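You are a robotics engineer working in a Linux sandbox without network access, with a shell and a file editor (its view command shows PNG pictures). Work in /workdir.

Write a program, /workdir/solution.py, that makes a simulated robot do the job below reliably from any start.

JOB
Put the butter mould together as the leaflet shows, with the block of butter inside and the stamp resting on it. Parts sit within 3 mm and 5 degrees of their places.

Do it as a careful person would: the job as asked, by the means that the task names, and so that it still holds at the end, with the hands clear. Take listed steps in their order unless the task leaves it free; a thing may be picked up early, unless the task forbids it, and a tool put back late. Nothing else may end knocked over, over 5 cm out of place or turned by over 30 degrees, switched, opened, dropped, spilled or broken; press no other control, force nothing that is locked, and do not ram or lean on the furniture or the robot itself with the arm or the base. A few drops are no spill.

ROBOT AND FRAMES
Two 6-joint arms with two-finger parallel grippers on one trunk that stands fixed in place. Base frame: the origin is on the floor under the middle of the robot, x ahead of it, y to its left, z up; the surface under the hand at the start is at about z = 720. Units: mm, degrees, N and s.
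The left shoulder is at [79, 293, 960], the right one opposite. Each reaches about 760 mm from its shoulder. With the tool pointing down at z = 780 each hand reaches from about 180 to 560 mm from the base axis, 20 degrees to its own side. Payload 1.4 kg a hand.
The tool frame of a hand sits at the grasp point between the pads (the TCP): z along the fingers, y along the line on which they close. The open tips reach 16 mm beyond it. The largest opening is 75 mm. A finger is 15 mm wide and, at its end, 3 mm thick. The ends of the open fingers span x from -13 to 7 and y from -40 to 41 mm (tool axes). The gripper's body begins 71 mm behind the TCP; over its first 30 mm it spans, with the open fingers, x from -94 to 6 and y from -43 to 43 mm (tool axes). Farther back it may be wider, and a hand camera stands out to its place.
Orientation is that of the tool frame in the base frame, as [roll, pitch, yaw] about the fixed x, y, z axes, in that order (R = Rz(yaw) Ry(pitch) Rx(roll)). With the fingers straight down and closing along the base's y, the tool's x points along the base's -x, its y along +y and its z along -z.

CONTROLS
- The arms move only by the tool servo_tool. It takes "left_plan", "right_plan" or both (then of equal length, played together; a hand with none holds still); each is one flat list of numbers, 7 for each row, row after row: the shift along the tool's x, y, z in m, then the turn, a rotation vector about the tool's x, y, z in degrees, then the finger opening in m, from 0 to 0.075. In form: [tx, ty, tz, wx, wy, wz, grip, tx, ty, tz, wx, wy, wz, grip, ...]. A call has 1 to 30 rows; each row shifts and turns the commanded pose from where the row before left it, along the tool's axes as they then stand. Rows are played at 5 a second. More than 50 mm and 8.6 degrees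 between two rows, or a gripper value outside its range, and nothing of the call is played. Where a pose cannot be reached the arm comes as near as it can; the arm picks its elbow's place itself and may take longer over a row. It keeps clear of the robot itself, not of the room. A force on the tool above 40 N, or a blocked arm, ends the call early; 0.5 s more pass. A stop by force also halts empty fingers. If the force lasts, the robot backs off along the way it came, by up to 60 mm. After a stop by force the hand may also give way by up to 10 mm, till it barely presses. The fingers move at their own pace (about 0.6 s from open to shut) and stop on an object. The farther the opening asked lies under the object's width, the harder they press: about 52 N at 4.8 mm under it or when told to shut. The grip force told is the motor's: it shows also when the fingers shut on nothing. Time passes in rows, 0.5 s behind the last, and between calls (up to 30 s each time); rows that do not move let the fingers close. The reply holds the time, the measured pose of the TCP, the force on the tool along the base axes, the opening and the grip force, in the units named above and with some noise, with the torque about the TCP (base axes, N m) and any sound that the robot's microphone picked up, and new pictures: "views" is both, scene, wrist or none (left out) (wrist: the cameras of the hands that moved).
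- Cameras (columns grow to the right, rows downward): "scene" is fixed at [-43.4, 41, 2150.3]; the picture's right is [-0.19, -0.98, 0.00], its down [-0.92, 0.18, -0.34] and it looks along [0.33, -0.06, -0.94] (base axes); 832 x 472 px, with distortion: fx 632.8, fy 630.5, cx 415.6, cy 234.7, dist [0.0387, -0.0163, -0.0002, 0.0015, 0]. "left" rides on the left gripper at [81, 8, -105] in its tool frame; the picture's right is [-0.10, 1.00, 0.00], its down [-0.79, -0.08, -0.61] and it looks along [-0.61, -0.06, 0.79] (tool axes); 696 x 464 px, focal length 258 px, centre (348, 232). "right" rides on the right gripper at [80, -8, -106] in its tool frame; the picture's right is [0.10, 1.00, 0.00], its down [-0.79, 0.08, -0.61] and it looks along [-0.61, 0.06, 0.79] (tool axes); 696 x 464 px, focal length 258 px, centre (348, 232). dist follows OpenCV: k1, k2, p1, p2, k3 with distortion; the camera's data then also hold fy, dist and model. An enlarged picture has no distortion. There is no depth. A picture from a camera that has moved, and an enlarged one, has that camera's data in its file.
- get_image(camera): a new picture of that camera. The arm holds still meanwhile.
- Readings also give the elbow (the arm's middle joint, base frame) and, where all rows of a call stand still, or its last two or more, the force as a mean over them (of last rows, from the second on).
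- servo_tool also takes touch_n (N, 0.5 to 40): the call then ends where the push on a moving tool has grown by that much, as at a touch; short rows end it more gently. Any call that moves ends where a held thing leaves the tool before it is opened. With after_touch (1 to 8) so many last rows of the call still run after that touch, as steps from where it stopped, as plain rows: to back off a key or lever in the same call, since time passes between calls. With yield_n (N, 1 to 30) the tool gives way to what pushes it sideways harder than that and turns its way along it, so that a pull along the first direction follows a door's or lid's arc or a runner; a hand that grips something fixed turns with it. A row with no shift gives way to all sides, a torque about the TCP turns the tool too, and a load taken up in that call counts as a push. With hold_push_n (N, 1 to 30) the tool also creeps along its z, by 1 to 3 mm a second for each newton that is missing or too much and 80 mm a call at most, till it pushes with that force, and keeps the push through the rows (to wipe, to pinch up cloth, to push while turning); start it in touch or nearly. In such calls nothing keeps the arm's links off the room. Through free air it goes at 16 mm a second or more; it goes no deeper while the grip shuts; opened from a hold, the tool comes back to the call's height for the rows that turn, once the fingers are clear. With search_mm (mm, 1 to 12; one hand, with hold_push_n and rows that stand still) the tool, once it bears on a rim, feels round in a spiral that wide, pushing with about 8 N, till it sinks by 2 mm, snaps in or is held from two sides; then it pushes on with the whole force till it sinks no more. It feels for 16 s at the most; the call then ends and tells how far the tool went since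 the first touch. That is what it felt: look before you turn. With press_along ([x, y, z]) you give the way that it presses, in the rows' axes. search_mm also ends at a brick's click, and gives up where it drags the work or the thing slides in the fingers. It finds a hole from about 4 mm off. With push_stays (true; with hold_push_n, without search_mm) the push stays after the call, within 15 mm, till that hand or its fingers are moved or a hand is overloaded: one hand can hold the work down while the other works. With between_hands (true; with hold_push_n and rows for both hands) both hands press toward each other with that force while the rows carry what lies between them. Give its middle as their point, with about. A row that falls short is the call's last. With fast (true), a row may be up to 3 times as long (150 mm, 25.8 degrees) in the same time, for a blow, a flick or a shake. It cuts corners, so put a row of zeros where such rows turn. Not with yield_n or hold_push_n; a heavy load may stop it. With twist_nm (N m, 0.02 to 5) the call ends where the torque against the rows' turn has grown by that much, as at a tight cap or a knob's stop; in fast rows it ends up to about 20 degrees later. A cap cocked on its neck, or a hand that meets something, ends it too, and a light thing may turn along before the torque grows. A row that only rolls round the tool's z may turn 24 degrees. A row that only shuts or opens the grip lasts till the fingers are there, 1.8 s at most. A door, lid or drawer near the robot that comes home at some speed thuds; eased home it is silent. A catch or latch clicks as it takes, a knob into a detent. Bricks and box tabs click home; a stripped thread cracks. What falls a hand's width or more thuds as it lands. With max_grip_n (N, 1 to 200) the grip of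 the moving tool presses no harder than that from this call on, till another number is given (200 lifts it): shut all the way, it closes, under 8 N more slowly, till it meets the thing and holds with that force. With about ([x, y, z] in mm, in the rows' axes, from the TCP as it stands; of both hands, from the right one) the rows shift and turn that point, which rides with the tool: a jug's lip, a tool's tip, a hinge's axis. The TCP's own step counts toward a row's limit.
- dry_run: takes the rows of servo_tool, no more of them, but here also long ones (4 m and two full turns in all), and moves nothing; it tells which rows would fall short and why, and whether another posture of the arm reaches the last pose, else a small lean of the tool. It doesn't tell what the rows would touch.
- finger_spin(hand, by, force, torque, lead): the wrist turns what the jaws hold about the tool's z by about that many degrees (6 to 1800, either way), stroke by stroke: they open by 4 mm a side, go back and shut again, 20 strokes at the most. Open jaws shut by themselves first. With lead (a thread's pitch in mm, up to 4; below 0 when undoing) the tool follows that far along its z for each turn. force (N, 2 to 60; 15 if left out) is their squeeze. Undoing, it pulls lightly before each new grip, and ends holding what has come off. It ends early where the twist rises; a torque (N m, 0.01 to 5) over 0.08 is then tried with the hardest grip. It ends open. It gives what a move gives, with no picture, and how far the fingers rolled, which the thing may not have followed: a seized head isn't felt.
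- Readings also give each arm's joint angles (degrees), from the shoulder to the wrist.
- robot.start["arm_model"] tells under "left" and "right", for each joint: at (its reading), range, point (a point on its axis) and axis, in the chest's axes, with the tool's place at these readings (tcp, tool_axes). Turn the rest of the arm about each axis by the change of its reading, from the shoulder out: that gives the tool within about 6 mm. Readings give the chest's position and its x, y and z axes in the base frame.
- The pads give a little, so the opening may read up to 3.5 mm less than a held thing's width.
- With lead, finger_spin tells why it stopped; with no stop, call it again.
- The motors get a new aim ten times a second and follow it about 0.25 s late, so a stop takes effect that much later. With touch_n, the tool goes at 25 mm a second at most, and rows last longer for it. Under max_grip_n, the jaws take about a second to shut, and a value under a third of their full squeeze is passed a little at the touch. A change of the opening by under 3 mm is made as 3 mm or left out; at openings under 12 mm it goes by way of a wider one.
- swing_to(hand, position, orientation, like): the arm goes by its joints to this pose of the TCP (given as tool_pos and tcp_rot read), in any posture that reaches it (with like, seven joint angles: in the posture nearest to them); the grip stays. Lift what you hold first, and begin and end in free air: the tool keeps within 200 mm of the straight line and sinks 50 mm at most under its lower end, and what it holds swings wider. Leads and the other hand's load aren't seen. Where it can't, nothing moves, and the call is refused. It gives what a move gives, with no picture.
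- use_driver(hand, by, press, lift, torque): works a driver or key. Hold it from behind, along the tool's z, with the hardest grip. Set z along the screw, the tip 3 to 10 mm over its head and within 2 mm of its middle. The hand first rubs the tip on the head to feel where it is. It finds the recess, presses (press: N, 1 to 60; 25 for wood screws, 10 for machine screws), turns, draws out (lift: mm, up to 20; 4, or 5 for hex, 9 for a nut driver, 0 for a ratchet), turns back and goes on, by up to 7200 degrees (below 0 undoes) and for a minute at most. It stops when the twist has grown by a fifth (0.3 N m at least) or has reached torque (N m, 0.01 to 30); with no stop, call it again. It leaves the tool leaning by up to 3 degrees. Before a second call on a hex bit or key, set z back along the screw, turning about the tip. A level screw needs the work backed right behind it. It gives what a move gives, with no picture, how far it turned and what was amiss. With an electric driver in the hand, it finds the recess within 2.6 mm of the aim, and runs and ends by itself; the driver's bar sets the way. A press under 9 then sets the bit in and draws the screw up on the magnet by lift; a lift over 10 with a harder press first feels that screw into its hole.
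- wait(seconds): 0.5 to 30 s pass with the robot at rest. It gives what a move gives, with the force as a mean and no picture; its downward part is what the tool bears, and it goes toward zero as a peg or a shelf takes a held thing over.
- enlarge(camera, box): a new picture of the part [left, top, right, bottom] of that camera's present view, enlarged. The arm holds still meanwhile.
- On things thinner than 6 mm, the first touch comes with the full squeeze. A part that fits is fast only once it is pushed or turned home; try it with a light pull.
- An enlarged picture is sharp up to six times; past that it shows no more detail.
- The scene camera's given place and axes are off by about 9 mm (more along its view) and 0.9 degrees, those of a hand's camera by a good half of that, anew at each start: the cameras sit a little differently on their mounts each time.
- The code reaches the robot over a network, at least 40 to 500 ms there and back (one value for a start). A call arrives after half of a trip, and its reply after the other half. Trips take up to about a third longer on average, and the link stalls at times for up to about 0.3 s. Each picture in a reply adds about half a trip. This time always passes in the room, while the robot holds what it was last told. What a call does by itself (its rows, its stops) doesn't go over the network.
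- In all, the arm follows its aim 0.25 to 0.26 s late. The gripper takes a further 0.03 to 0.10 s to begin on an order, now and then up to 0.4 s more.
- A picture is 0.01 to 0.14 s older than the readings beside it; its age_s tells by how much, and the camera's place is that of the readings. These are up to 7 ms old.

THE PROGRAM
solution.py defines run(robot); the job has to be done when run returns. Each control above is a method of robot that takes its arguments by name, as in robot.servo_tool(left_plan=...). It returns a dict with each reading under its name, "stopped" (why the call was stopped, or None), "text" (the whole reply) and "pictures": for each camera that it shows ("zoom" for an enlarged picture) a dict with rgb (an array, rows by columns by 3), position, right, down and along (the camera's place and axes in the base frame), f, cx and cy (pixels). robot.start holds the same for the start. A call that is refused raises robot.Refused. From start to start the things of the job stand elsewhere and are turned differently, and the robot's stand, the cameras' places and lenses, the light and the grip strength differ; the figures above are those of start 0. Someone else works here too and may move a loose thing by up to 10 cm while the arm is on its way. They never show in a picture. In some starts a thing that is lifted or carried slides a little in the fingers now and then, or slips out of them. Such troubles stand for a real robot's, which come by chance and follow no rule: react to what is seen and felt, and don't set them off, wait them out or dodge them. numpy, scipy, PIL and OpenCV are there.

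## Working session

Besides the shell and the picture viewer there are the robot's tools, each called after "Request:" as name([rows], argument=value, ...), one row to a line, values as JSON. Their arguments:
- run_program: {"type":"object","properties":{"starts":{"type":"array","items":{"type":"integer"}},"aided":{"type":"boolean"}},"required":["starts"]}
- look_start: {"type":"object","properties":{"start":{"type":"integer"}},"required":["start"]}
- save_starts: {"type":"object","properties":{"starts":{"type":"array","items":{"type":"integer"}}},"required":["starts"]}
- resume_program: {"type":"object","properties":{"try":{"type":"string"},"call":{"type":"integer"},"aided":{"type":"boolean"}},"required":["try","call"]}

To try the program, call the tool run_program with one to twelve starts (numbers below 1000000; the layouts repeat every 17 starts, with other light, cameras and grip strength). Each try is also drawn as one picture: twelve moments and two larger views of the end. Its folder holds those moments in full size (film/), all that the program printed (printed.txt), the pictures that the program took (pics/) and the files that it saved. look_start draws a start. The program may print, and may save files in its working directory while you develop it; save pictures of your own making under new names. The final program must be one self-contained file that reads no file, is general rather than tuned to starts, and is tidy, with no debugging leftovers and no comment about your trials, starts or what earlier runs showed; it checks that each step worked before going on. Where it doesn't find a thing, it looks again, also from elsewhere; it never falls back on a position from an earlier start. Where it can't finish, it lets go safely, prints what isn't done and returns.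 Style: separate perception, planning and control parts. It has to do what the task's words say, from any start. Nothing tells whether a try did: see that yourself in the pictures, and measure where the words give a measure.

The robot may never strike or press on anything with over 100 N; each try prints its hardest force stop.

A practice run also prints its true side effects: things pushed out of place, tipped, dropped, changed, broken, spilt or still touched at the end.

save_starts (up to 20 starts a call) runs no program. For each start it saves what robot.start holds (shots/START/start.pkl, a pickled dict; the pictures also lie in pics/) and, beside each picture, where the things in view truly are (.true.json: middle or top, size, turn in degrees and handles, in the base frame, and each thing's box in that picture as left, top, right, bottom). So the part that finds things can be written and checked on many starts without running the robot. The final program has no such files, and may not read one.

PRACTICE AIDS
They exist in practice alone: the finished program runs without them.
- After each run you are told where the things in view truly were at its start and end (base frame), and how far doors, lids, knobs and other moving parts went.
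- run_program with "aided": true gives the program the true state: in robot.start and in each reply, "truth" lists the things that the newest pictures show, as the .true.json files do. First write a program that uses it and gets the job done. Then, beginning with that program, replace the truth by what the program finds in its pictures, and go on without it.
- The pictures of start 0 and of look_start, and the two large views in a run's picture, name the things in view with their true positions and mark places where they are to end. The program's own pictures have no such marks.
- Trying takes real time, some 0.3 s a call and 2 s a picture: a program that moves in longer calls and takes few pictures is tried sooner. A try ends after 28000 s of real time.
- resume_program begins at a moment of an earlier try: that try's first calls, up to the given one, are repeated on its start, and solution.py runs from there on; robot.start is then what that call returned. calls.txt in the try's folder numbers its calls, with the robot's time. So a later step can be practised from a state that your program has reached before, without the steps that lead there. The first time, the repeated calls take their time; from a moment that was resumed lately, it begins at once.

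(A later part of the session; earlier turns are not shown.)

```bash
cd /workdir; cut -c1-200 runs/011_start5/printed.txt | head -130
```

```text
True
True
===== side board 0.0 left [-3.  0. 61.  0.  0.  0.]
  look 1 left long=0.86 side=0.93 side=0.94 [ 0.64 -0.81  0.5  -1.19  1.29 -0.67]
  look 2 left long=0.83 side=0.91 side=0.78 [ 0.57 -0.86  0.55 -1.26  1.14 -0.72]
  look 3 left long=0.87 side=0.89 side=0.82 [ 0.23 -0.89  0.63 -1.29  0.9  -0.77]
  look 4 left side=0.86 [ 0.23 -0.89  0.64 -1.32  0.91 -0.75]
in hand [ 1.15  0.44 -1.    0.61 -0.15  0.08] 11.5
  look 5 left base=1.00 side=0.90 [ 0.43 -1.23  1.14 -1.66  1.69 -1.39]
  look 6 right base=0.83 side=0.86 [ 0.27 -0.31 -0.37 -0.31  1.81  1.84]
  look 7 left base=0.99 side=0.93 [ 0.61 -1.2   1.05 -1.5   1.95  0.03]
  look 8 right base=0.88 side=0.87 [ 0.28 -0.29 -0.4  -0.3   1.82  1.83]
  look 9 left base=0.99 side=0.92 [ 0.87 -1.18  1.03 -1.46  1.79 -0.16]
  look 10 right base=0.86 side=0.87 [ 0.26 -0.31 -0.38 -0.3   1.82  1.81]
  look 11 left base=0.99 side=0.96 [ 0.87 -1.2   1.13 -1.56  1.74 -0.14]
  look 12 right base=0.85 side=0.88 [ 0.25 -0.31 -0.37 -0.31  1.81  1.79]
REL [ 5.69 -3.08 14.85 -8.05 -3.77 -0.1 ] wanted [ 5.75 -2.94 12.41 -8.   -3.99 -0.28] sd [0.08 0.1  0.12 0.13 0.07 0.06] base [437.78 124.31] -169.1
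  look 13 left base=0.95 side=0.91 [ 0.91 -1.13  1.18 -1.53  1.76 -0.06]
  look 14 right base=0.85 side=0.87 [ 0.23 -0.31 -0.37 -0.3   1.79  1.75]
REL [ 6.92  0.61 12.94 -8.63 -4.11 -0.05] wanted [ 5.75  4.06  9.41 -8.   -3.99 -0.28] sd [0.08 0.12 0.12 0.13 0.07 0.07] base [437.77 124.25] -169.1
  look 15 left base=0.99 side=0.94 [ 0.72 -1.14  1.07 -1.46  1.7  -0.25]
  look 16 right base=0.86 side=0.91 [ 0.42 -0.47 -0.12 -0.56  1.93  2.16]
REL [ 9.12  0.81  9.5  -0.4  -4.2   0.39] wanted [ 5.81  2.    6.58  0.   -4.    0.  ] sd [0.09 0.12 0.14 0.14 0.07 0.06] base [437.46 125.06] -169.3
  look 17 left base=1.00 side=0.86 [ 0.59 -1.07  1.18 -1.59  1.77 -0.28]
  look 18 right base=0.89 side=0.90 [ 0.46 -0.53 -0.02 -0.71  2.    2.37]
REL [-0.23 -0.2   7.8  -0.21 -4.79  0.22] wanted [-5.19  0.    5.58  0.   -4.    0.  ] sd [0.1  0.11 0.15 0.14 0.07 0.06] base [437.75 125.29] -169.5
  look 19 left base=0.97 side=0.87 [ 0.63 -0.98  0.92 -1.58  1.72 -0.45]
  look 20 right base=0.89 side=0.95 [ 0.42 -0.51 -0.04 -0.7   2.    2.34]
REL [-0.1   0.26  1.3   0.43 -0.86 -0.26] wanted [-4.  0. -3.  0.  0.  0.] sd [0.09 0.13 0.16 0.16 0.07 0.07] base [438.02 125.15] -169.4
  look 21 left base=0.97 side=0.91 [ 0.7  -1.01  0.96 -1.52  1.7  -0.48]
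  look 22 right base=0.89 side=0.94 [ 0.45 -0.47 -0.09 -0.72  2.    2.39]
REL [ 0.23  0.33 -0.13  0.06  0.07 -0.23] wanted [ 0.  0. -8.  0.  0.  0.] sd [0.1  0.13 0.16 0.16 0.07 0.07] base [438.   125.46] -169.5
  look 23 left base=0.91 side=0.57 [ 0.73 -1.03  1.15 -1.68  1.68 -0.48]
  look 24 right base=0.86 side=0.26 [ 0.47 -0.49 -0.07 -0.72  2.02  2.39]
REL [ 4.86 -2.52 -5.22 -2.   -0.15 -0.35] wanted [0. 0. 0. 0. 0. 0.] sd [0.94 0.51 0.82 0.44 0.59 0.11] base [437.91 125.49] -169.4
===== side board 1.1608056216753182 left [-17.  -0.  61.   0.   0. 180.]
  look 25 left long=0.92 side=0.80 [ 0.65 -1.11  1.32 -1.61  1.28 -0.71]
  look 26 left long=0.85 side=0.85 [ 0.51 -1.11  1.31 -1.77  1.51 -0.75]
  look 27 left long=0.89 side=0.88 [ 0.43 -1.21  1.55 -1.84  1.54 -0.66]
  look 28 left side=0.93 [ 0.43 -1.2   1.56 -1.87  1.55 -0.66]
in hand [-3.21  0.77  0.24  0.79  0.68  0.23] 11.5
  look 29 left base=0.87 side=0.69 side=0.81 [ 0.38 -1.05  1.08 -2.42  2.43 -0.72]
  look 30 right base=0.73 side=0.49 side=0.54 [ 0.69 -0.55  0.1  -1.02  1.7   1.95]
  look 31 left base=0.95 side=0.71 side=0.76 [ 0.19 -0.96  0.99 -1.99  2.09 -0.81]
  look 32 right base=0.73 side=0.50 side=0.54 [ 0.7  -0.55  0.1  -1.03  1.7   1.99]
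  look 33 left base=0.96 side=0.67 side=0.84 [ 0.15 -0.91  0.89 -1.82  2.05 -0.84]
  look 34 right base=0.67 side=0.39 side=0.63 [ 0.71 -0.54  0.09 -1.03  1.7   2.03]
  look 35 left base=0.96 side=0.67 side=0.78 [ 0.14 -0.92  0.86 -1.79  2.07 -0.9 ]
  look 36 right base=0.68 side=0.40 side=0.67 [ 0.71 -0.55  0.09 -1.02  1.71  2.04]
REL [ 4.88  3.05 15.58  7.85 -4.16  0.34] wanted [ 5.75  2.94 12.41  8.   -3.99  0.28] sd [0.2  0.11 0.14 0.13 0.12 0.09] base [436.66 126.64] -169.5
  look 37 left base=0.95 side=0.69 side=0.82 [ 0.24 -0.81  0.94 -1.71  1.9  -0.85]
  look 38 right base=0.61 side=0.35 side=0.65 [ 0.71 -0.55  0.11 -1.04  1.69  2.04]
REL [ 5.    2.09 14.77  8.86 -3.88 -0.44] wanted [ 5.75 -4.06  9.41  8.   -3.99  0.28] sd [0.17 0.12 0.13 0.13 0.11 0.09] base [436.62 126.88] -169.4
  look 39 left base=0.59 side=0.80 side=0.82 [ 0.33 -0.66  1.03 -2.06  1.62 -1.06]
  look 40 right base=0.79 side=0.33 side=0.38 [ 0.75 -0.6   0.17 -1.09  1.72  2.11]
REL [ 3.23  0.26  7.32  0.6  -3.55 -0.36] wanted [ 5.81 -2.    6.58  0.   -4.    0.  ] sd [0.31 0.15 0.3  0.16 0.19 0.12] base [436.55 126.44] -169.5
  look 41 left base=0.69 side=0.85 side=0.79 [ 0.33 -0.67  1.22 -2.09  1.04 -1.43]
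  look 42 right base=0.64 side=0.40 side=0.51 [ 0.82 -0.67  0.28 -1.15  1.72  2.15]
REL [-1.81  0.73  7.99  0.13 -5.02 -0.01] wanted [-5.19  0.    5.58  0.   -4.    0.  ] sd [0.17 0.13 0.16 0.15 0.13 0.1 ] base [435.91 127.27] -169.5
  look 43 left base=0.51 side=0.85 side=0.84 [ 0.14 -0.67  1.53 -2.01  0.89 -1.69]
  look 44 right base=0.82 side=0.42 side=0.47 [ 0.85 -0.7   0.31 -1.17  1.75  2.22]
REL [-1.92  0.12 -1.76  0.11 -0.76 -0.37] wanted [-4.  0. -3.  0.  0.  0.] sd [0.27 0.18 0.28 0.18 0.21 0.1 ] base [435.95 126.75] -169.5
  look 45 left base=0.50 side=0.89 side=0.87 [-0.05 -0.46  1.09 -1.75  0.49 -1.81]
  look 46 right base=0.79 side=0.49 side=0.56 [ 0.84 -0.72  0.33 -1.21  1.76  2.28]
REL [-1.97  0.47 -1.11  0.43 -0.64 -0.28] wanted [ 0.  0. -8.  0.  0.  0.] sd [0.15 0.16 0.16 0.16 0.12 0.11] base [436.3  126.84] -169.7
  look 47 left base=0.41 side=0.86 side=0.83 [-0.1  -0.23  0.75 -1.79  0.28 -1.94]
  look 48 right base=0.82 side=0.27 side=0.48 [ 0.87 -0.75  0.35 -1.21  1.8   2.31]
REL [-1.83  0.18 -1.53  0.78 -1.02 -0.05] wanted [0. 0. 0. 0. 0. 0.] sd [0.58 0.33 0.55 0.28 0.46 0.1 ] base [436.12 126.85] -169.6
===== end board 5.092609615631076e-05 left [-3.  0. 52.  0.  0.  0.]
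  look 49 left shor=0.81 end =0.86 end =0.83 [ 0.12 -1.17  0.6  -1.37  0.93 -1.92]
  look 50 left shor=0.78 end =0.81 end =0.80 [ 0.14 -1.19  0.64 -1.48  1.23 -1.91]
  look 51 left shor=0.75 end =0.83 end =0.74 [ 0.18 -1.17  0.67 -1.41  1.02 -1.86]
  look 52 left end =0.82 [ 0.18 -1.16  0.67 -1.43  1.03 -1.85]
in hand [ 1.51  0.45  0.91  0.47 -0.82  0.13] 9.0
  look 53 left base=0.79 side=0.90 side=0.80 end =0.74 [-0.25 -0.46  0.27 -1.17  0.6  -1.21]
  look 54 right base=0.36 side=0.95 side=0.90 end =0.43 [ 1.08 -0.58 -0.53 -1.09  2.25  3.69]
  look 55 left base=0.66 side=0.90 side=0.79 end =0.64 [-0.33 -0.43  0.12 -1.06  0.54 -1.25]
  look 56 right base=0.53 side=0.96 side=0.91 end =0.35 [ 1.13 -0.62 -0.63 -0.97  2.35  3.71]
  look 57 left base=0.54 side=0.91 side=0.74 end =0.66 [-0.35 -0.38  0.13 -1.13  0.48 -1.35]
  look 58 right base=0.44 side=0.97 side=0.92 end =0.32 [ 1.14 -0.65 -0.64 -0.94  2.38  3.71]
  look 59 left base=0.58 side=0.91 side=0.81 end =0.66 [-0.34 -0.41  0.13 -1.12  0.54 -1.33]
  look 60 right base=0.45 side=0.98 side=0.90 end =0.31 [ 1.15 -0.67 -0.65 -0.92  2.4   3.73]
REL [-0.23  1.26 61.23  7.83 -7.62  0.78] wanted [ 1.59  2.95 61.14  7.99 -7.99  0.56] sd [0.21 0.17 0.29 0.16 0.18 0.19] base [435.56 126.5 ] -169.7
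  look 61 left base=0.67 side=0.91 side=0.82 end =0.70 [-0.31 -0.39  0.17 -1.02  0.57 -1.34]
  look 62 right base=0.49 side=0.96 side=0.91 end =0.31 [ 1.15 -0.7  -0.64 -0.91  2.42  3.73]
REL [ 0.91 -0.89 61.92  8.44 -8.02  1.06] wanted [ 1.59 -3.05 58.14  7.99 -7.99  0.56] sd [0.2  0.17 0.29 0.16 0.18 0.19] base [435.56 126.62] -169.7
  look 63 left base=0.42 side=0.97 side=0.44 end =0.86 [-0.26 -0.48  0.06 -0.86  0.55 -1.43]
  look 64 right base=0.47 side=0.90 side=0.86 end =0.38 [ 1.17 -0.69 -0.67 -0.88  2.42  3.74]
REL [-0.06 -0.68 62.23  0.21 -8.51 -0.14] wanted [-2.31 -1.   55.45  0.   -8.    0.  ] sd [0.26 0.22 0.34 0.18 0.21 0.22] base [435.35 127.05] -169.5
  look 65 left base=0.25 side=0.98 side=0.24 end =0.86 [-0.28 -0.52  0.13 -0.83  0.59 -1.44]
  look 66 right base=0.49 side=0.84 side=0.60 end =0.38 [ 1.17 -0.71 -0.65 -0.89  2.43  3.76]
REL [-0.79 -0.01 57.84  0.13 -0.44  0.56] wanted [-2.  0. 46.  0.  0.  0.] sd [0.36 0.24 0.35 0.2  0.25 0.23] base [435.06 127.  ] -169.3
  look 67 left base=0.53 side=0.95 side=0.83 end =0.70 [-0.28 -0.63  0.06 -0.8   0.6  -1.09]
  look 68 right base=0.45 side=0.96 side=0.87 end =0.31 [ 1.17 -0.7  -0.68 -0.86  2.43  3.74]
REL [-1.23  0.7  57.46  0.77 -0.23  0.04] wanted [ 0.  0. 25.  0.  0.  0.] sd [0.37 0.19 0.33 0.18 0.24 0.2 ] base [435.73 126.41] -169.7
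  look 69 left base=0.50 side=0.53 side=0.53 end =0.70 [-0.25 -0.86 -0.38 -0.84  0.49 -1.31]
  look 70 right base=0.49 side=0.88 side=0.85 end =0.45 [ 1.19 -0.72 -0.66 -0.87  2.44  3.78]
REL [-0.2   1.06 54.62  0.97 -0.36  0.24] wanted [ 0.  0. -6.  0.  0.  0.] sd [0.43 0.19 0.51 0.18 0.26 0.21] base [436.07 126.22] -169.8
  look 71 left base=0.57 side=0.46 side=0.07 end =0.30 [-0.36 -0.76 -0.21  0.13  0.99 -1.34]
  look 72 right base=0.54 side=0.37 side=0.44 end =0.30 [ 1.19 -0.73 -0.66 -0.87  2.44  3.78]
REL [ 7.99  5.82  0.2   1.07 -1.41 -0.09] wanted [0. 0. 0. 0. 0. 0.] sd [1.5 1.5 2.  2.  2.  1. ] base [436.09 126.23] -169.8
===== end board 0.1111111111111111 left [ -4.     0.    51.39   0.   -10.     0.  ]
  look 73 left shor=0.84 end =0.72 [-0.35 -0.93  0.01 -0.74  1.15 -1.3 ]
  look 74 left shor=0.81 end =0.65 [-0.48 -0.98  0.12 -0.87  1.61 -1.19]
  look 75 left shor=0.80 end =0.75 [-0.6  -1.04  0.22 -0.82  1.44 -1.2 ]
  look 76 left end =0.99 [-0.6  -1.03  0.22 -0.82  1.44 -1.2 ]
in hand [ 1.58  0.    1.17  0.18 -0.21  0.06] 9.0
  look 77 left base=0.91 side=0.29 side=0.20 end =0.08 end =0.94 [-0.2  -0.82  0.71 -1.05  0.86 -1.41]
  look 78 right base=0.93 side=0.40 side=0.39 end =0.26 end =0.59 [ 0.98 -1.2  -0.31  0.49  1.98  2.21]
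  look 79 left base=0.88 side=0.25 side=0.14 end =0.09 end =0.92 [ 0.03 -1.05  1.06 -1.36  1.12 -1.38]
  look 80 right base=0.93 side=0.39 side=0.18 end =0.28 end =0.68 [ 1.01 -1.27 -0.2   0.4   2.01  2.25]
  look 81 left base=0.90 side=0.30 side=0.16 end =0.09 end =0.91 [ 0.48 -1.14  1.13 -1.17  1.31 -1.23]
  look 82 right base=0.89 side=0.38 side=0.24 end =0.33 end =0.57 [ 1.   -1.29 -0.16  0.37  2.01  2.25]
  look 83 left base=0.90 side=0.28 side=0.12 end =0.14 end =0.87 [ 0.52 -1.18  1.12 -1.26  1.37 -1.15]
  look 84 right base=0.89 side=0.38 side=0.15 end =0.35 end =0.58 [ 1.   -1.3  -0.14  0.35  2.01  2.26]
  look 85 left base=0.91 side=0.29 side=0.14 end =0.10 end =0.91 [ 0.54 -1.2   1.08 -1.15  1.59 -1.14]
  look 86 right base=0.94 side=0.36 side=0.19 end =0.35 end =0.85 [ 1.01 -1.32 -0.1   0.32  2.02  2.28]
REL [ 1.75  2.44 63.09  8.   -7.97  0.44] wanted [ 1.59  2.95 61.14  7.99 -7.99  0.56] sd [0.25 0.17 0.19 0.14 0.22 0.16] base [435.87 126.28] -170.0
  look 87 left base=0.91 side=0.18 side=0.19 end =0.18 end =0.86 [ 0.55 -1.19  0.96 -0.85  1.89 -1.05]
  look 88 right base=0.94 side=0.33 side=0.17 end =0.31 end =0.82 [ 1.02 -1.34 -0.07  0.29  2.03  2.29]
REL [ 1.24 -2.12 61.29  8.06 -8.26  0.69] wanted [ 1.59 -3.05 58.14  7.99 -7.99  0.56] sd [0.28 0.19 0.19 0.14 0.21 0.18] base [435.8  126.35] -170.0
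  look 89 left base=0.89 side=0.38 side=0.12 end =0.06 end =0.82 [ 0.59 -1.16  1.   -1.02  1.8  -1.04]
  look 90 right base=0.94 side=0.37 side=0.15 end =0.25 end =0.92 [ 1.02 -1.35 -0.05  0.26  2.02  2.29]
REL [-0.78  0.32 57.24  0.29 -8.18 -0.52] wanted [-2.31 -1.   55.45  0.   -8.    0.  ] sd [0.34 0.19 0.18 0.15 0.23 0.17] base [435.74 126.41] -169.9
  look 91 left base=0.93 side=0.21 side=0.05 end =0.06 end =0.90 [ 0.63 -1.13  1.   -1.02  1.99 -0.97]
  look 92 right base=0.93 side=0.44 side=0.16 end =0.26 end =0.93 [ 1.04 -1.36 -0.03  0.25  2.04  2.31]
REL [-1.28  1.79 48.54  0.28  0.01  0.05] wanted [-2.  0. 46.  0.  0.  0.] sd [0.36 0.21 0.24 0.16 0.23 0.18] base [435.7  126.41] -170.0
  look 93 left base=1.00 side=0.30 side=0.07 end =0.15 end =0.95 [ 0.57 -1.1   0.98 -1.03  2.1  -0.96]
  look 94 right base=0.89 side=0.42 side=0.13 end =0.24 end =0.84 [ 1.04 -1.37 -0.03  0.26  2.04  2.31]
REL [ 0.1   0.88 26.26  0.05 -0.12 -0.12] wanted [ 0.  0. 25.  0.  0.  0.] sd [0.34 0.2  0.25 0.16 0.25 0.19] base [435.69 126.36] -169.9
```

View /workdir/runs/011_start5/film.png

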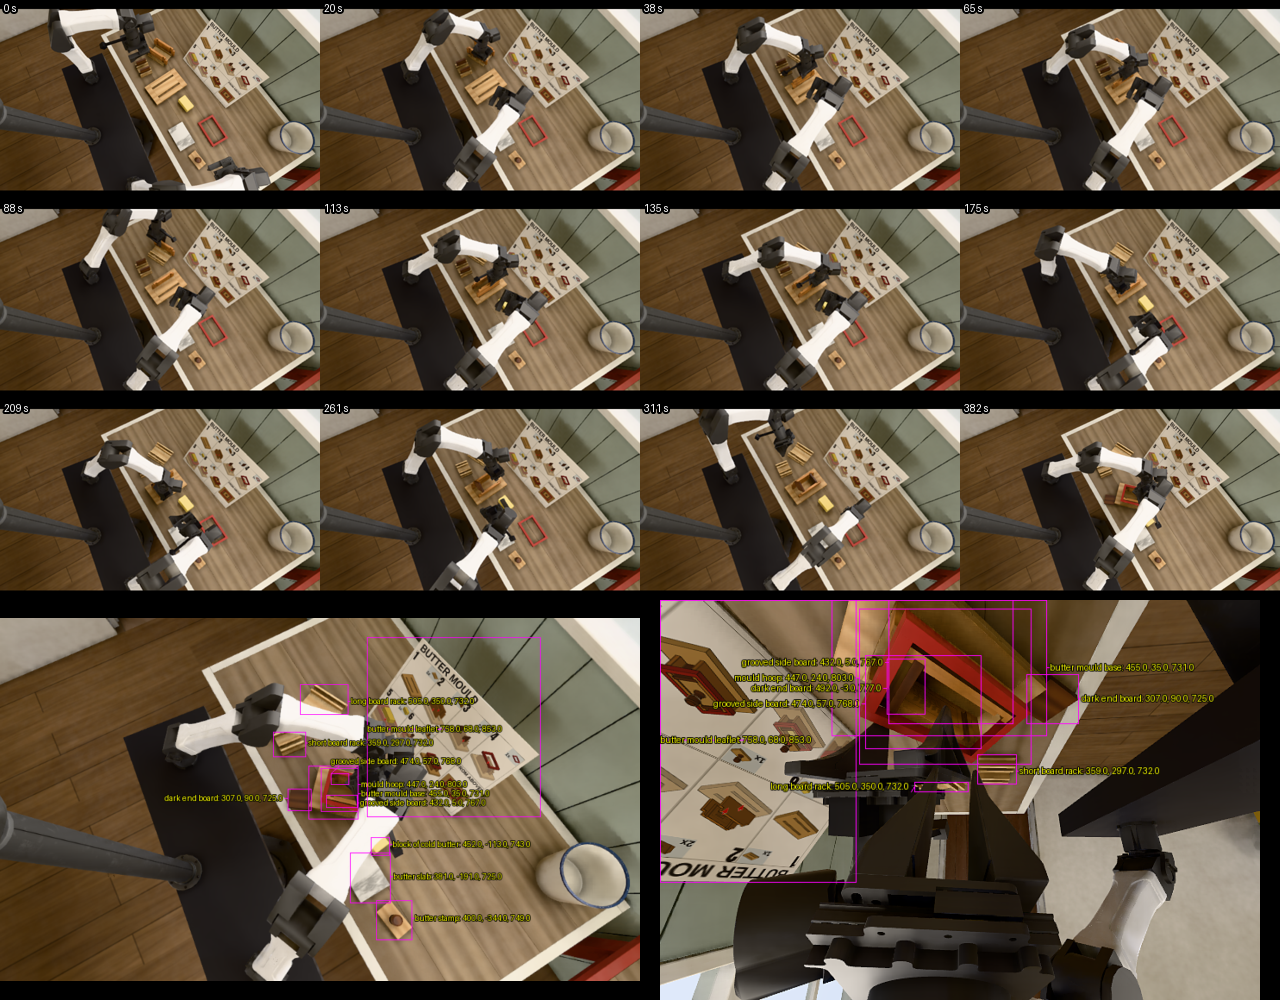

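```bash
cd /workdir && ls -la . src dev runs && wc -l src/*.py
```

```text
.:
total 112
drwxr-xr-x  8 agent agent  4096 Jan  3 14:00 .
drwxr-xr-x 22 root  root   4096 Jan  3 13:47 ..
drwxr-xr-x  2 agent agent  4096 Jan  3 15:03 dev
drwxr-xr-x  2 agent agent  4096 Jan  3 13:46 pics
drwxr-xr-x 14 agent agent  4096 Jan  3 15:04 runs
drwxr-xr-x 19 agent agent  4096 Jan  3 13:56 shots
-rw-r--r--  1 agent agent 77065 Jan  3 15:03 solution.py
drwxr-xr-x  2 agent agent  4096 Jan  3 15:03 src
drwxr-xr-x  3 agent agent  4096 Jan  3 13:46 start0

dev:
total 6004
drwxr-xr-x 2 agent agent    4096 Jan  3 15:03 .
drwxr-xr-x 8 agent agent    4096 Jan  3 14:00 ..
-rw-r--r-- 1 agent agent    2834 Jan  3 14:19 basic.py
-rw-r--r-- 1 agent agent     268 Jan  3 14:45 build.py
-rw-r--r-- 1 agent agent    1391 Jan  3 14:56 fingers.py
-rw-r--r-- 1 agent agent    3064 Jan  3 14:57 fingers2.py
-rw-r--r-- 1 agent agent    2304 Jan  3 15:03 harness.py
-rw-r--r-- 1 agent agent    3835 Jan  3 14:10 kb.py
-rw-r--r-- 1 agent agent    1767 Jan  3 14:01 kin.py
-rw-r--r-- 1 agent agent     977 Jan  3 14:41 kp.py
-rw-r--r-- 1 agent agent  162544 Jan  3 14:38 lay.png
-rw-r--r-- 1 agent agent     337 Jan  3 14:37 lay.py
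-rw-r--r-- 1 agent agent    1170 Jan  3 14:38 laydraw.py
-rw-r--r-- 1 agent agent   16222 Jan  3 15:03 layouts.py
-rw-r--r-- 1 agent agent 3289778 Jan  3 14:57 m1.png
-rw-r--r-- 1 agent agent 2580006 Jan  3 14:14 m2.png
-rw-r--r-- 1 agent agent    2255 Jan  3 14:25 meas1.py
-rw-r--r-- 1 agent agent    4347 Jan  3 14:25 measure.py
-rw-r--r-- 1 agent agent     629 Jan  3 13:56 mont.py
-rw-r--r-- 1 agent agent     597 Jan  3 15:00 t_cal.py
-rw-r--r-- 1 agent agent    1245 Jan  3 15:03 t_ins.py
-rw-r--r-- 1 agent agent     602 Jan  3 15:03 t_plan.py
-rw-r--r-- 1 agent agent    2268 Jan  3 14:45 t_prec.py
-rw-r--r-- 1 agent agent    1158 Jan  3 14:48 t_prec2.py
-rw-r--r-- 1 agent agent    1009 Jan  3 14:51 t_prec3.py
-rw-r--r-- 1 agent agent     250 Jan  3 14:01 truth.py

runs:
total 56
drwxr-xr-x 14 agent agent 4096 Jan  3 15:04 .
drwxr-xr-x  8 agent agent 4096 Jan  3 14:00 ..
drwxr-xr-x  3 agent agent 4096 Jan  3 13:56 002_start1
drwxr-xr-x  4 agent agent 4096 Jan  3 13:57 003_start6
drwxr-xr-x  4 agent agent 4096 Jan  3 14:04 004_start5
drwxr-xr-x  4 agent agent 4096 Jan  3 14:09 005_start5
drwxr-xr-x  4 agent agent 4096 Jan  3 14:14 006_start5
drwxr-xr-x  4 agent agent 4096 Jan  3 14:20 007_start5
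drwxr-xr-x  4 agent agent 4096 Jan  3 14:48 008_start12
drwxr-xr-x  4 agent agent 4096 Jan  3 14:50 009_start12
drwxr-xr-x  4 agent agent 4096 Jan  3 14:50 009_start27
drwxr-xr-x  4 agent agent 4096 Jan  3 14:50 009_start5
drwxr-xr-x  4 agent agent 4096 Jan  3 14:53 010_start27
drwxr-xr-x  4 agent agent 4096 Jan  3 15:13 011_start5

src:
total 84
drwxr-xr-x 2 agent agent  4096 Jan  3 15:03 .
drwxr-xr-x 8 agent agent  4096 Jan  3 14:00 ..
-rw-r--r-- 1 agent agent   160 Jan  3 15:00 00_head.py
-rw-r--r-- 1 agent agent  3295 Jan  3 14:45 10_geometry.py
-rw-r--r-- 1 agent agent  3105 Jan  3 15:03 20_shape.py
-rw-r--r-- 1 agent agent  2949 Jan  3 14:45 22_linkage.py
-rw-r--r-- 1 agent agent  2885 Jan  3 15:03 24_hand.py
-rw-r--r-- 1 agent agent  5487 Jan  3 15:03 26_parts.py
-rw-r--r-- 1 agent agent 11974 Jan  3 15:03 30_fit.py
-rw-r--r-- 1 agent agent  6395 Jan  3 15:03 40_world.py
-rw-r--r-- 1 agent agent 10516 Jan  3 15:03 60_plan.py
-rw-r--r-- 1 agent agent  4435 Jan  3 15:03 70_arm.py
-rw-r--r-- 1 agent agent  6077 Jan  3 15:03 80_skills.py
    9 src/00_head.py
   90 src/10_geometry.py
   54 src/20_shape.py
   51 src/22_linkage.py
   57 src/24_hand.py
  105 src/26_parts.py
  243 src/30_fit.py
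  143 src/40_world.py
  183 src/60_plan.py
   77 src/70_arm.py
  130 src/80_skills.py
 1142 total
```

```bash
cd /workdir && cat src/00_head.py src/10_geometry.py src/20_shape.py src/22_linkage.py src/24_hand.py
```

```text
import collections
import dataclasses
import functools
import itertools
import math

import cv2
import numpy as np
from scipy.spatial.transform import Rotation
# ----------------------------------------------------------------------------
# Geometry
# ----------------------------------------------------------------------------

def pose(rotation=np.eye(3), position=(0, 0, 0)):
    """A 4 x 4 rigid transform, or an array of them."""
    matrix = np.zeros(np.broadcast_shapes(np.shape(rotation)[:-2], np.shape(position)[:-1]) + (4, 4))
    matrix[..., :3, :3], matrix[..., :3, 3], matrix[..., 3, 3] = rotation, position, 1
    return matrix


def shift(x=0.0, y=0.0, z=0.0):
    return pose(position=np.stack(np.broadcast_arrays(x, y, z), axis=-1))


def turn(axis, degrees):
    """A turn about the x, y or z axis."""
    i, j = {"x": (1, 2), "y": (2, 0), "z": (0, 1)}[axis]
    cos, sin = np.cos(np.radians(degrees)), np.sin(np.radians(degrees))
    matrix = np.broadcast_to(np.eye(4), np.shape(degrees) + (4, 4)).copy()
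    matrix[..., i, i], matrix[..., i, j], matrix[..., j, i], matrix[..., j, j] = cos, -sin, sin, cos
    return matrix


def inverse(matrix):
    back = np.swapaxes(matrix[..., :3, :3], -1, -2)
    return pose(back, -(back @ matrix[..., :3, 3:])[..., 0])


def apply(matrix, points):
    origin = matrix[..., :3, 3] if matrix.ndim == 2 else matrix[..., None, :3, 3]
    return np.asarray(points, float) @ np.swapaxes(matrix[..., :3, :3], -1, -2) + origin


def from_twist(twist):
    """The transform of a shift (mm) and a rotation vector (degrees)."""
    return pose(cv2.Rodrigues(np.radians(np.asarray(twist[3:], float)))[0], twist[:3])


def to_twist(matrix):
    return np.r_[matrix[:3, 3], Rotation.from_matrix(matrix[:3, :3]).as_rotvec(degrees=True)]


def adjoint(matrix):
    """Carries small twists from the frame `matrix` to the frame it is given in."""
    x, y, z = np.radians(matrix[:3, 3])
    result = np.zeros((6, 6))
    result[:3, :3] = result[3:, 3:] = matrix[:3, :3]
    result[:3, 3:] = np.array([[0, -z, y], [z, 0, -x], [-y, x, 0]]) @ matrix[:3, :3]
    return result


def between(start, end, fraction):
    return start @ from_twist(to_twist(inverse(start) @ end) * fraction)


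def heading(matrix):
    return math.degrees(math.atan2(matrix[1, 0], matrix[0, 0]))


def tilt(matrix):
    return math.degrees(math.acos(np.clip(matrix[2, 2], -1, 1)))


def box(x, y, z):
    """A box from its three (low, high) ranges; a single number is a centred width."""
    return np.array([(-r / 2, r / 2) if np.isscalar(r) else sorted(r) for r in (x, y, z)], float).T


def box_corners(boxes):
    picks = np.array(list(itertools.product((0, 1), repeat=3)))
    return np.asarray(boxes)[..., picks, [0, 1, 2]]


def box_distance(boxes, points):
    """The distance of each point from the nearest box (negative inside)."""
    beyond = np.maximum(boxes[:, 0] - points[:, None], points[:, None] - boxes[:, 1])
    outside = np.linalg.norm(np.maximum(beyond, 0), axis=2)
    return (outside + np.minimum(beyond.max(axis=2), 0)).min(axis=1)


def rays_blocked(boxes, eye, points):
    """Which of the sight lines from `eye` to `points` pass through a box."""
    step = points - eye
    step[np.abs(step) < 1e-9] = 1e-9
    ends = (boxes - eye)[None] / step[:, None, None]
    enter, leave = ends.min(axis=2).max(axis=2), ends.max(axis=2).min(axis=2)
    return ((enter < leave) & (enter < 1) & (leave > 0)).any(axis=1)


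# ----------------------------------------------------------------------------
# Models of the robot and of the parts
# ----------------------------------------------------------------------------

class Shape:
    """A solid made of boxes, with points sampled along its edges."""

    def __init__(self, boxes, extras=(), radius=0.0, spacing=4.0):
        self.boxes = np.array(boxes)
        self.solid = np.array(list(boxes) + list(extras))
        self.radius = radius
        self.corners = box_corners(self.solid).reshape(-1, 3)
        samples = [sample for axis in range(3) for sample in self._edges_along(axis, spacing)]
        self.points, self.along, self.face_a, self.face_b, self.convex, self.edge = (
            np.array(column) for column in zip(*samples))
        self.edge = np.unique(self.edge, axis=0, return_inverse=True)[1].ravel()

    def _edges_along(self, axis, spacing):
        """Where one, or three, of the four quadrants round a grid line are solid, it is an edge."""
        along, across, upward = np.roll(np.eye(3), -axis, axis=0)
        cuts = [np.unique(self.boxes @ direction) for direction in (along, across, upward)]
        signs = np.array([(1, 1), (1, -1), (-1, 1), (-1, -1)])
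        for b, c in itertools.product(cuts[1], cuts[2]):
            origin = b * across + c * upward
            probes = origin + 0.01 * signs @ np.array([across, upward])
            spans = [(low, high, tuple(box_distance(self.boxes, probes + along * (low + high) / 2) < 0))
                     for low, high in zip(cuts[0], cuts[0][1:])]
            for filled, run in itertools.groupby(spans, key=lambda span: span[2]):
                if sum(filled) not in (1, 3):
                    continue
                run, convex = list(run), sum(filled) == 1
                low, high = run[0][0] + self.radius + 1, run[-1][1] - self.radius - 1
                out = -signs[filled.index(True)] if convex else signs[filled.index(False)]
                count = max(2, round((high - low) / spacing))
                for t in low + (np.arange(count) + 0.5) / count * (high - low):
                    yield origin + t * along, along, out[0] * across, out[1] * upward, convex, (axis, b, c, low)

    def edges_from(self, eye):
        """The edge samples that face `eye`: their indices, their places, and which are outline."""
        rays = eye - self.points
        front_a, front_b = (rays * self.face_a).sum(1) > 0, (rays * self.face_b).sum(1) > 0
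        facing = np.where(self.convex, front_a | front_b, front_a & front_b)
        outline, points = front_a != front_b, self.points
        if self.radius:
            bisector = self.face_a + self.face_b
            sideways = np.cross(rays, self.along)
            sideways *= np.sign((sideways * bisector).sum(1, keepdims=True))
            normal = np.where(outline[:, None], sideways, bisector)
            normal /= np.linalg.norm(normal, axis=1, keepdims=True) + 1e-9
            points = points + self.radius * (normal - bisector)
        index = np.flatnonzero(facing)
        return index, points[index], outline[index]


class Linkage:
    """The kinematics of one arm. Joint angles run from the shoulder out; all methods take arrays."""

    UPPER_ARM, FOREARM, WRIST, SHOULDER_OFFSET, STRAIGHT_ELBOW = 264.0, 252.25, 74.0, 20.0, 13.76
    TOOL = shift(44.0, 0.0, 166.27)
    LOW = np.array([-148, -88, 22, -88, 2, -118.0])
    HIGH = np.array([173, 118, 175, 88, 178, 118.0])

    def __init__(self, side):
        self.sign = 1 if side == "right" else -1
        self.root = np.array([60, -300 * self.sign, 960.0])

    def frames(self, joints):
        """Frames at the shoulder, the elbow, the forearm's end, the wrist and the tool; z runs along each link."""
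        q = np.moveaxis(np.asarray(joints, float), -1, 0)
        shoulder = shift(*self.root) @ turn("z", self.sign * q[0]) @ shift(self.SHOULDER_OFFSET) @ turn("y", q[1])
        elbow = shoulder @ shift(z=self.UPPER_ARM) @ turn("y", q[2] - self.STRAIGHT_ELBOW)
        knuckle = elbow @ shift(z=self.FOREARM) @ turn("y", q[3] + self.STRAIGHT_ELBOW)
        wrist = knuckle @ shift(z=self.WRIST) @ turn("x", self.sign * (q[4] - 90))
        return shoulder, elbow, knuckle, wrist, wrist @ turn("z", self.sign * q[5]) @ self.TOOL

    def forward(self, joints):
        return self.frames(joints)[-1]

    def inverse(self, tool, spare=0.0):
        """The joint angles for a tool pose; beyond reach, those of the arm `spare` mm short of straight."""
        wrist = tool @ inverse(self.TOOL)
        x, y, z = np.moveaxis(wrist[..., :3, 3] - self.root, -1, 0)
        azimuth = np.degrees(np.arctan2(y, x))
        local = turn("z", -azimuth) @ wrist
        pitch = np.arctan2(local[..., 0, 2], local[..., 2, 2]) % (2 * math.pi)
        sideways = -np.degrees(np.arcsin(np.clip(local[..., 1, 2], -1, 1)))
        roll = np.degrees(np.arctan2(local[..., 1, 0], local[..., 1, 1]))
        out, up = np.hypot(x, y) - self.SHOULDER_OFFSET - self.WRIST * np.sin(pitch), z - self.WRIST * np.cos(pitch)
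        a, b = self.UPPER_ARM, self.FOREARM
        span = np.minimum(np.hypot(out, up), a + b - spare)
        bend = np.arccos(np.clip((span ** 2 - a * a - b * b) / (2 * a * b), -1, 1))
        lean = np.degrees(np.arctan2(out, up) - np.arctan2(b * np.sin(bend), a + b * np.cos(bend)))
        elbow = np.degrees(bend) + self.STRAIGHT_ELBOW
        return np.stack([self.sign * azimuth, lean, elbow, np.degrees(pitch) - lean - elbow,
                         90 + self.sign * sideways, self.sign * roll], axis=-1)

    def margin(self, joints):
        """How many degrees the tightest joint is from the end of its range."""
        return np.minimum(joints - self.LOW, self.HIGH - joints).min(axis=-1)

    def jacobian(self, joints):
        """The tool's twist, in its own frame, for one degree of each joint."""
        steps = inverse(self.forward(joints)) @ self.forward(joints + 1e-3 * np.eye(6))
        return np.vstack([steps[:, :3, 3].T, np.degrees(steps[:, (2, 0, 1), (1, 2, 0)]).T]) / 1e-3

TABLE = 720.0
FULL_OPENING = 75.0
DOWN = pose(np.diag([-1.0, 1.0, -1.0]))
PAD = np.array([-3.0, 0.0, 6.0])

# A finger in the tool's frame, from its tip back: z, the x of its back edge, and its thickness.
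FINGER = np.array([(16, -4.8, 2.5), (11, -9.4, 3.5), (6, -14.0, 4.4), (0, -18.9, 5.5), (-8, -23.9, 6.8),
                   (-14, -27.7, 8.7), (-20, -31.6, 11.3), (-30, -41, 15.5), (-40, -56, 19.7), (-50, -72, 26),
                   (-60, -95, 32)])
FINGER_FRONT = 6.0
HAND_BODY = [box((-95, 7), 96, (-90, -60)), box((-74, -14), 60, (-200, -90))]
HAND_CAMERA = [box((-14, 78), 24, (-122, -106)), box((74, 102), 42, (-128, -100))]
ARM_LINKS = [box(84, 76, (-40, 300)), box(84, 76, (-40, 288)), box((-100, 36), 68, (-30, 106))]


def finger_boxes(opening):
    return [box((back, FINGER_FRONT + 1), (sign * opening / 2, sign * (opening / 2 + thickness + 0.5)), (low, high + 0.5))
            for sign in (1, -1) for (high, _, _), (low, back, thickness) in zip(FINGER, FINGER[1:])]


def fill_with_balls(boxes):
    """Balls (x, y, z, radius) that fill some boxes."""
    balls = []
    for low, high in boxes:
        radius = (high - low).min() / 2
        spans = [np.linspace(a + radius, b - radius, 1 + math.ceil((b - a - 2 * radius) / max(1.5 * radius, 14)))
                 for a, b in zip(low, high)]
        balls += [centre + (radius,) for centre in itertools.product(*spans)]
    return np.array(balls)


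FINGER_BALLS = np.array([(x, sign * thickness / 2, min(z, 16 - thickness / 2), thickness / 2)
                         for sign in (1, -1) for z, back, thickness in FINGER
                         for x in np.linspace(back + thickness / 2, FINGER_FRONT - thickness / 2, 4)])
HAND_BALLS = np.vstack([FINGER_BALLS, fill_with_balls(HAND_BODY + HAND_CAMERA) + (0, 0, 0, 3)])
HAND_BALL_SIDES = np.r_[np.sign(FINGER_BALLS[:, 1]), np.zeros(len(HAND_BALLS) - len(FINGER_BALLS))]
LINK_BALLS = [fill_with_balls([link]) + (0, 0, 0, 6) for link in ARM_LINKS]


class FingerOutline:
    """The outline of the two fingers as their own camera sees it; it serves as a Shape."""

    radius = 0.0

    def __init__(self, opening):
        back = [(x, 0, z) for z, x, _ in FINGER[:7]]
        front = [(FINGER_FRONT, 0, FINGER[0, 0])] + [(FINGER_FRONT, thickness, z) for z, _, thickness in FINGER[:9]]
        pieces = np.array([pair for line in (back, front) for pair in zip(line, line[1:])]) + (0, opening / 2, 0)
        pieces = np.vstack([pieces, pieces * (1, -1, 1)])
        self.edge = np.repeat(np.arange(len(pieces)), 3)
        self.along = (pieces[:, 1] - pieces[:, 0])[self.edge]
        self.points = pieces[self.edge, 0] + self.along * np.tile((0.2, 0.5, 0.8), len(pieces))[:, None]
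        self.face_a = self.face_b = np.zeros_like(self.points)

    def edges_from(self, eye):
        return np.arange(len(self.points)), self.points, np.ones(len(self.points), bool)
```

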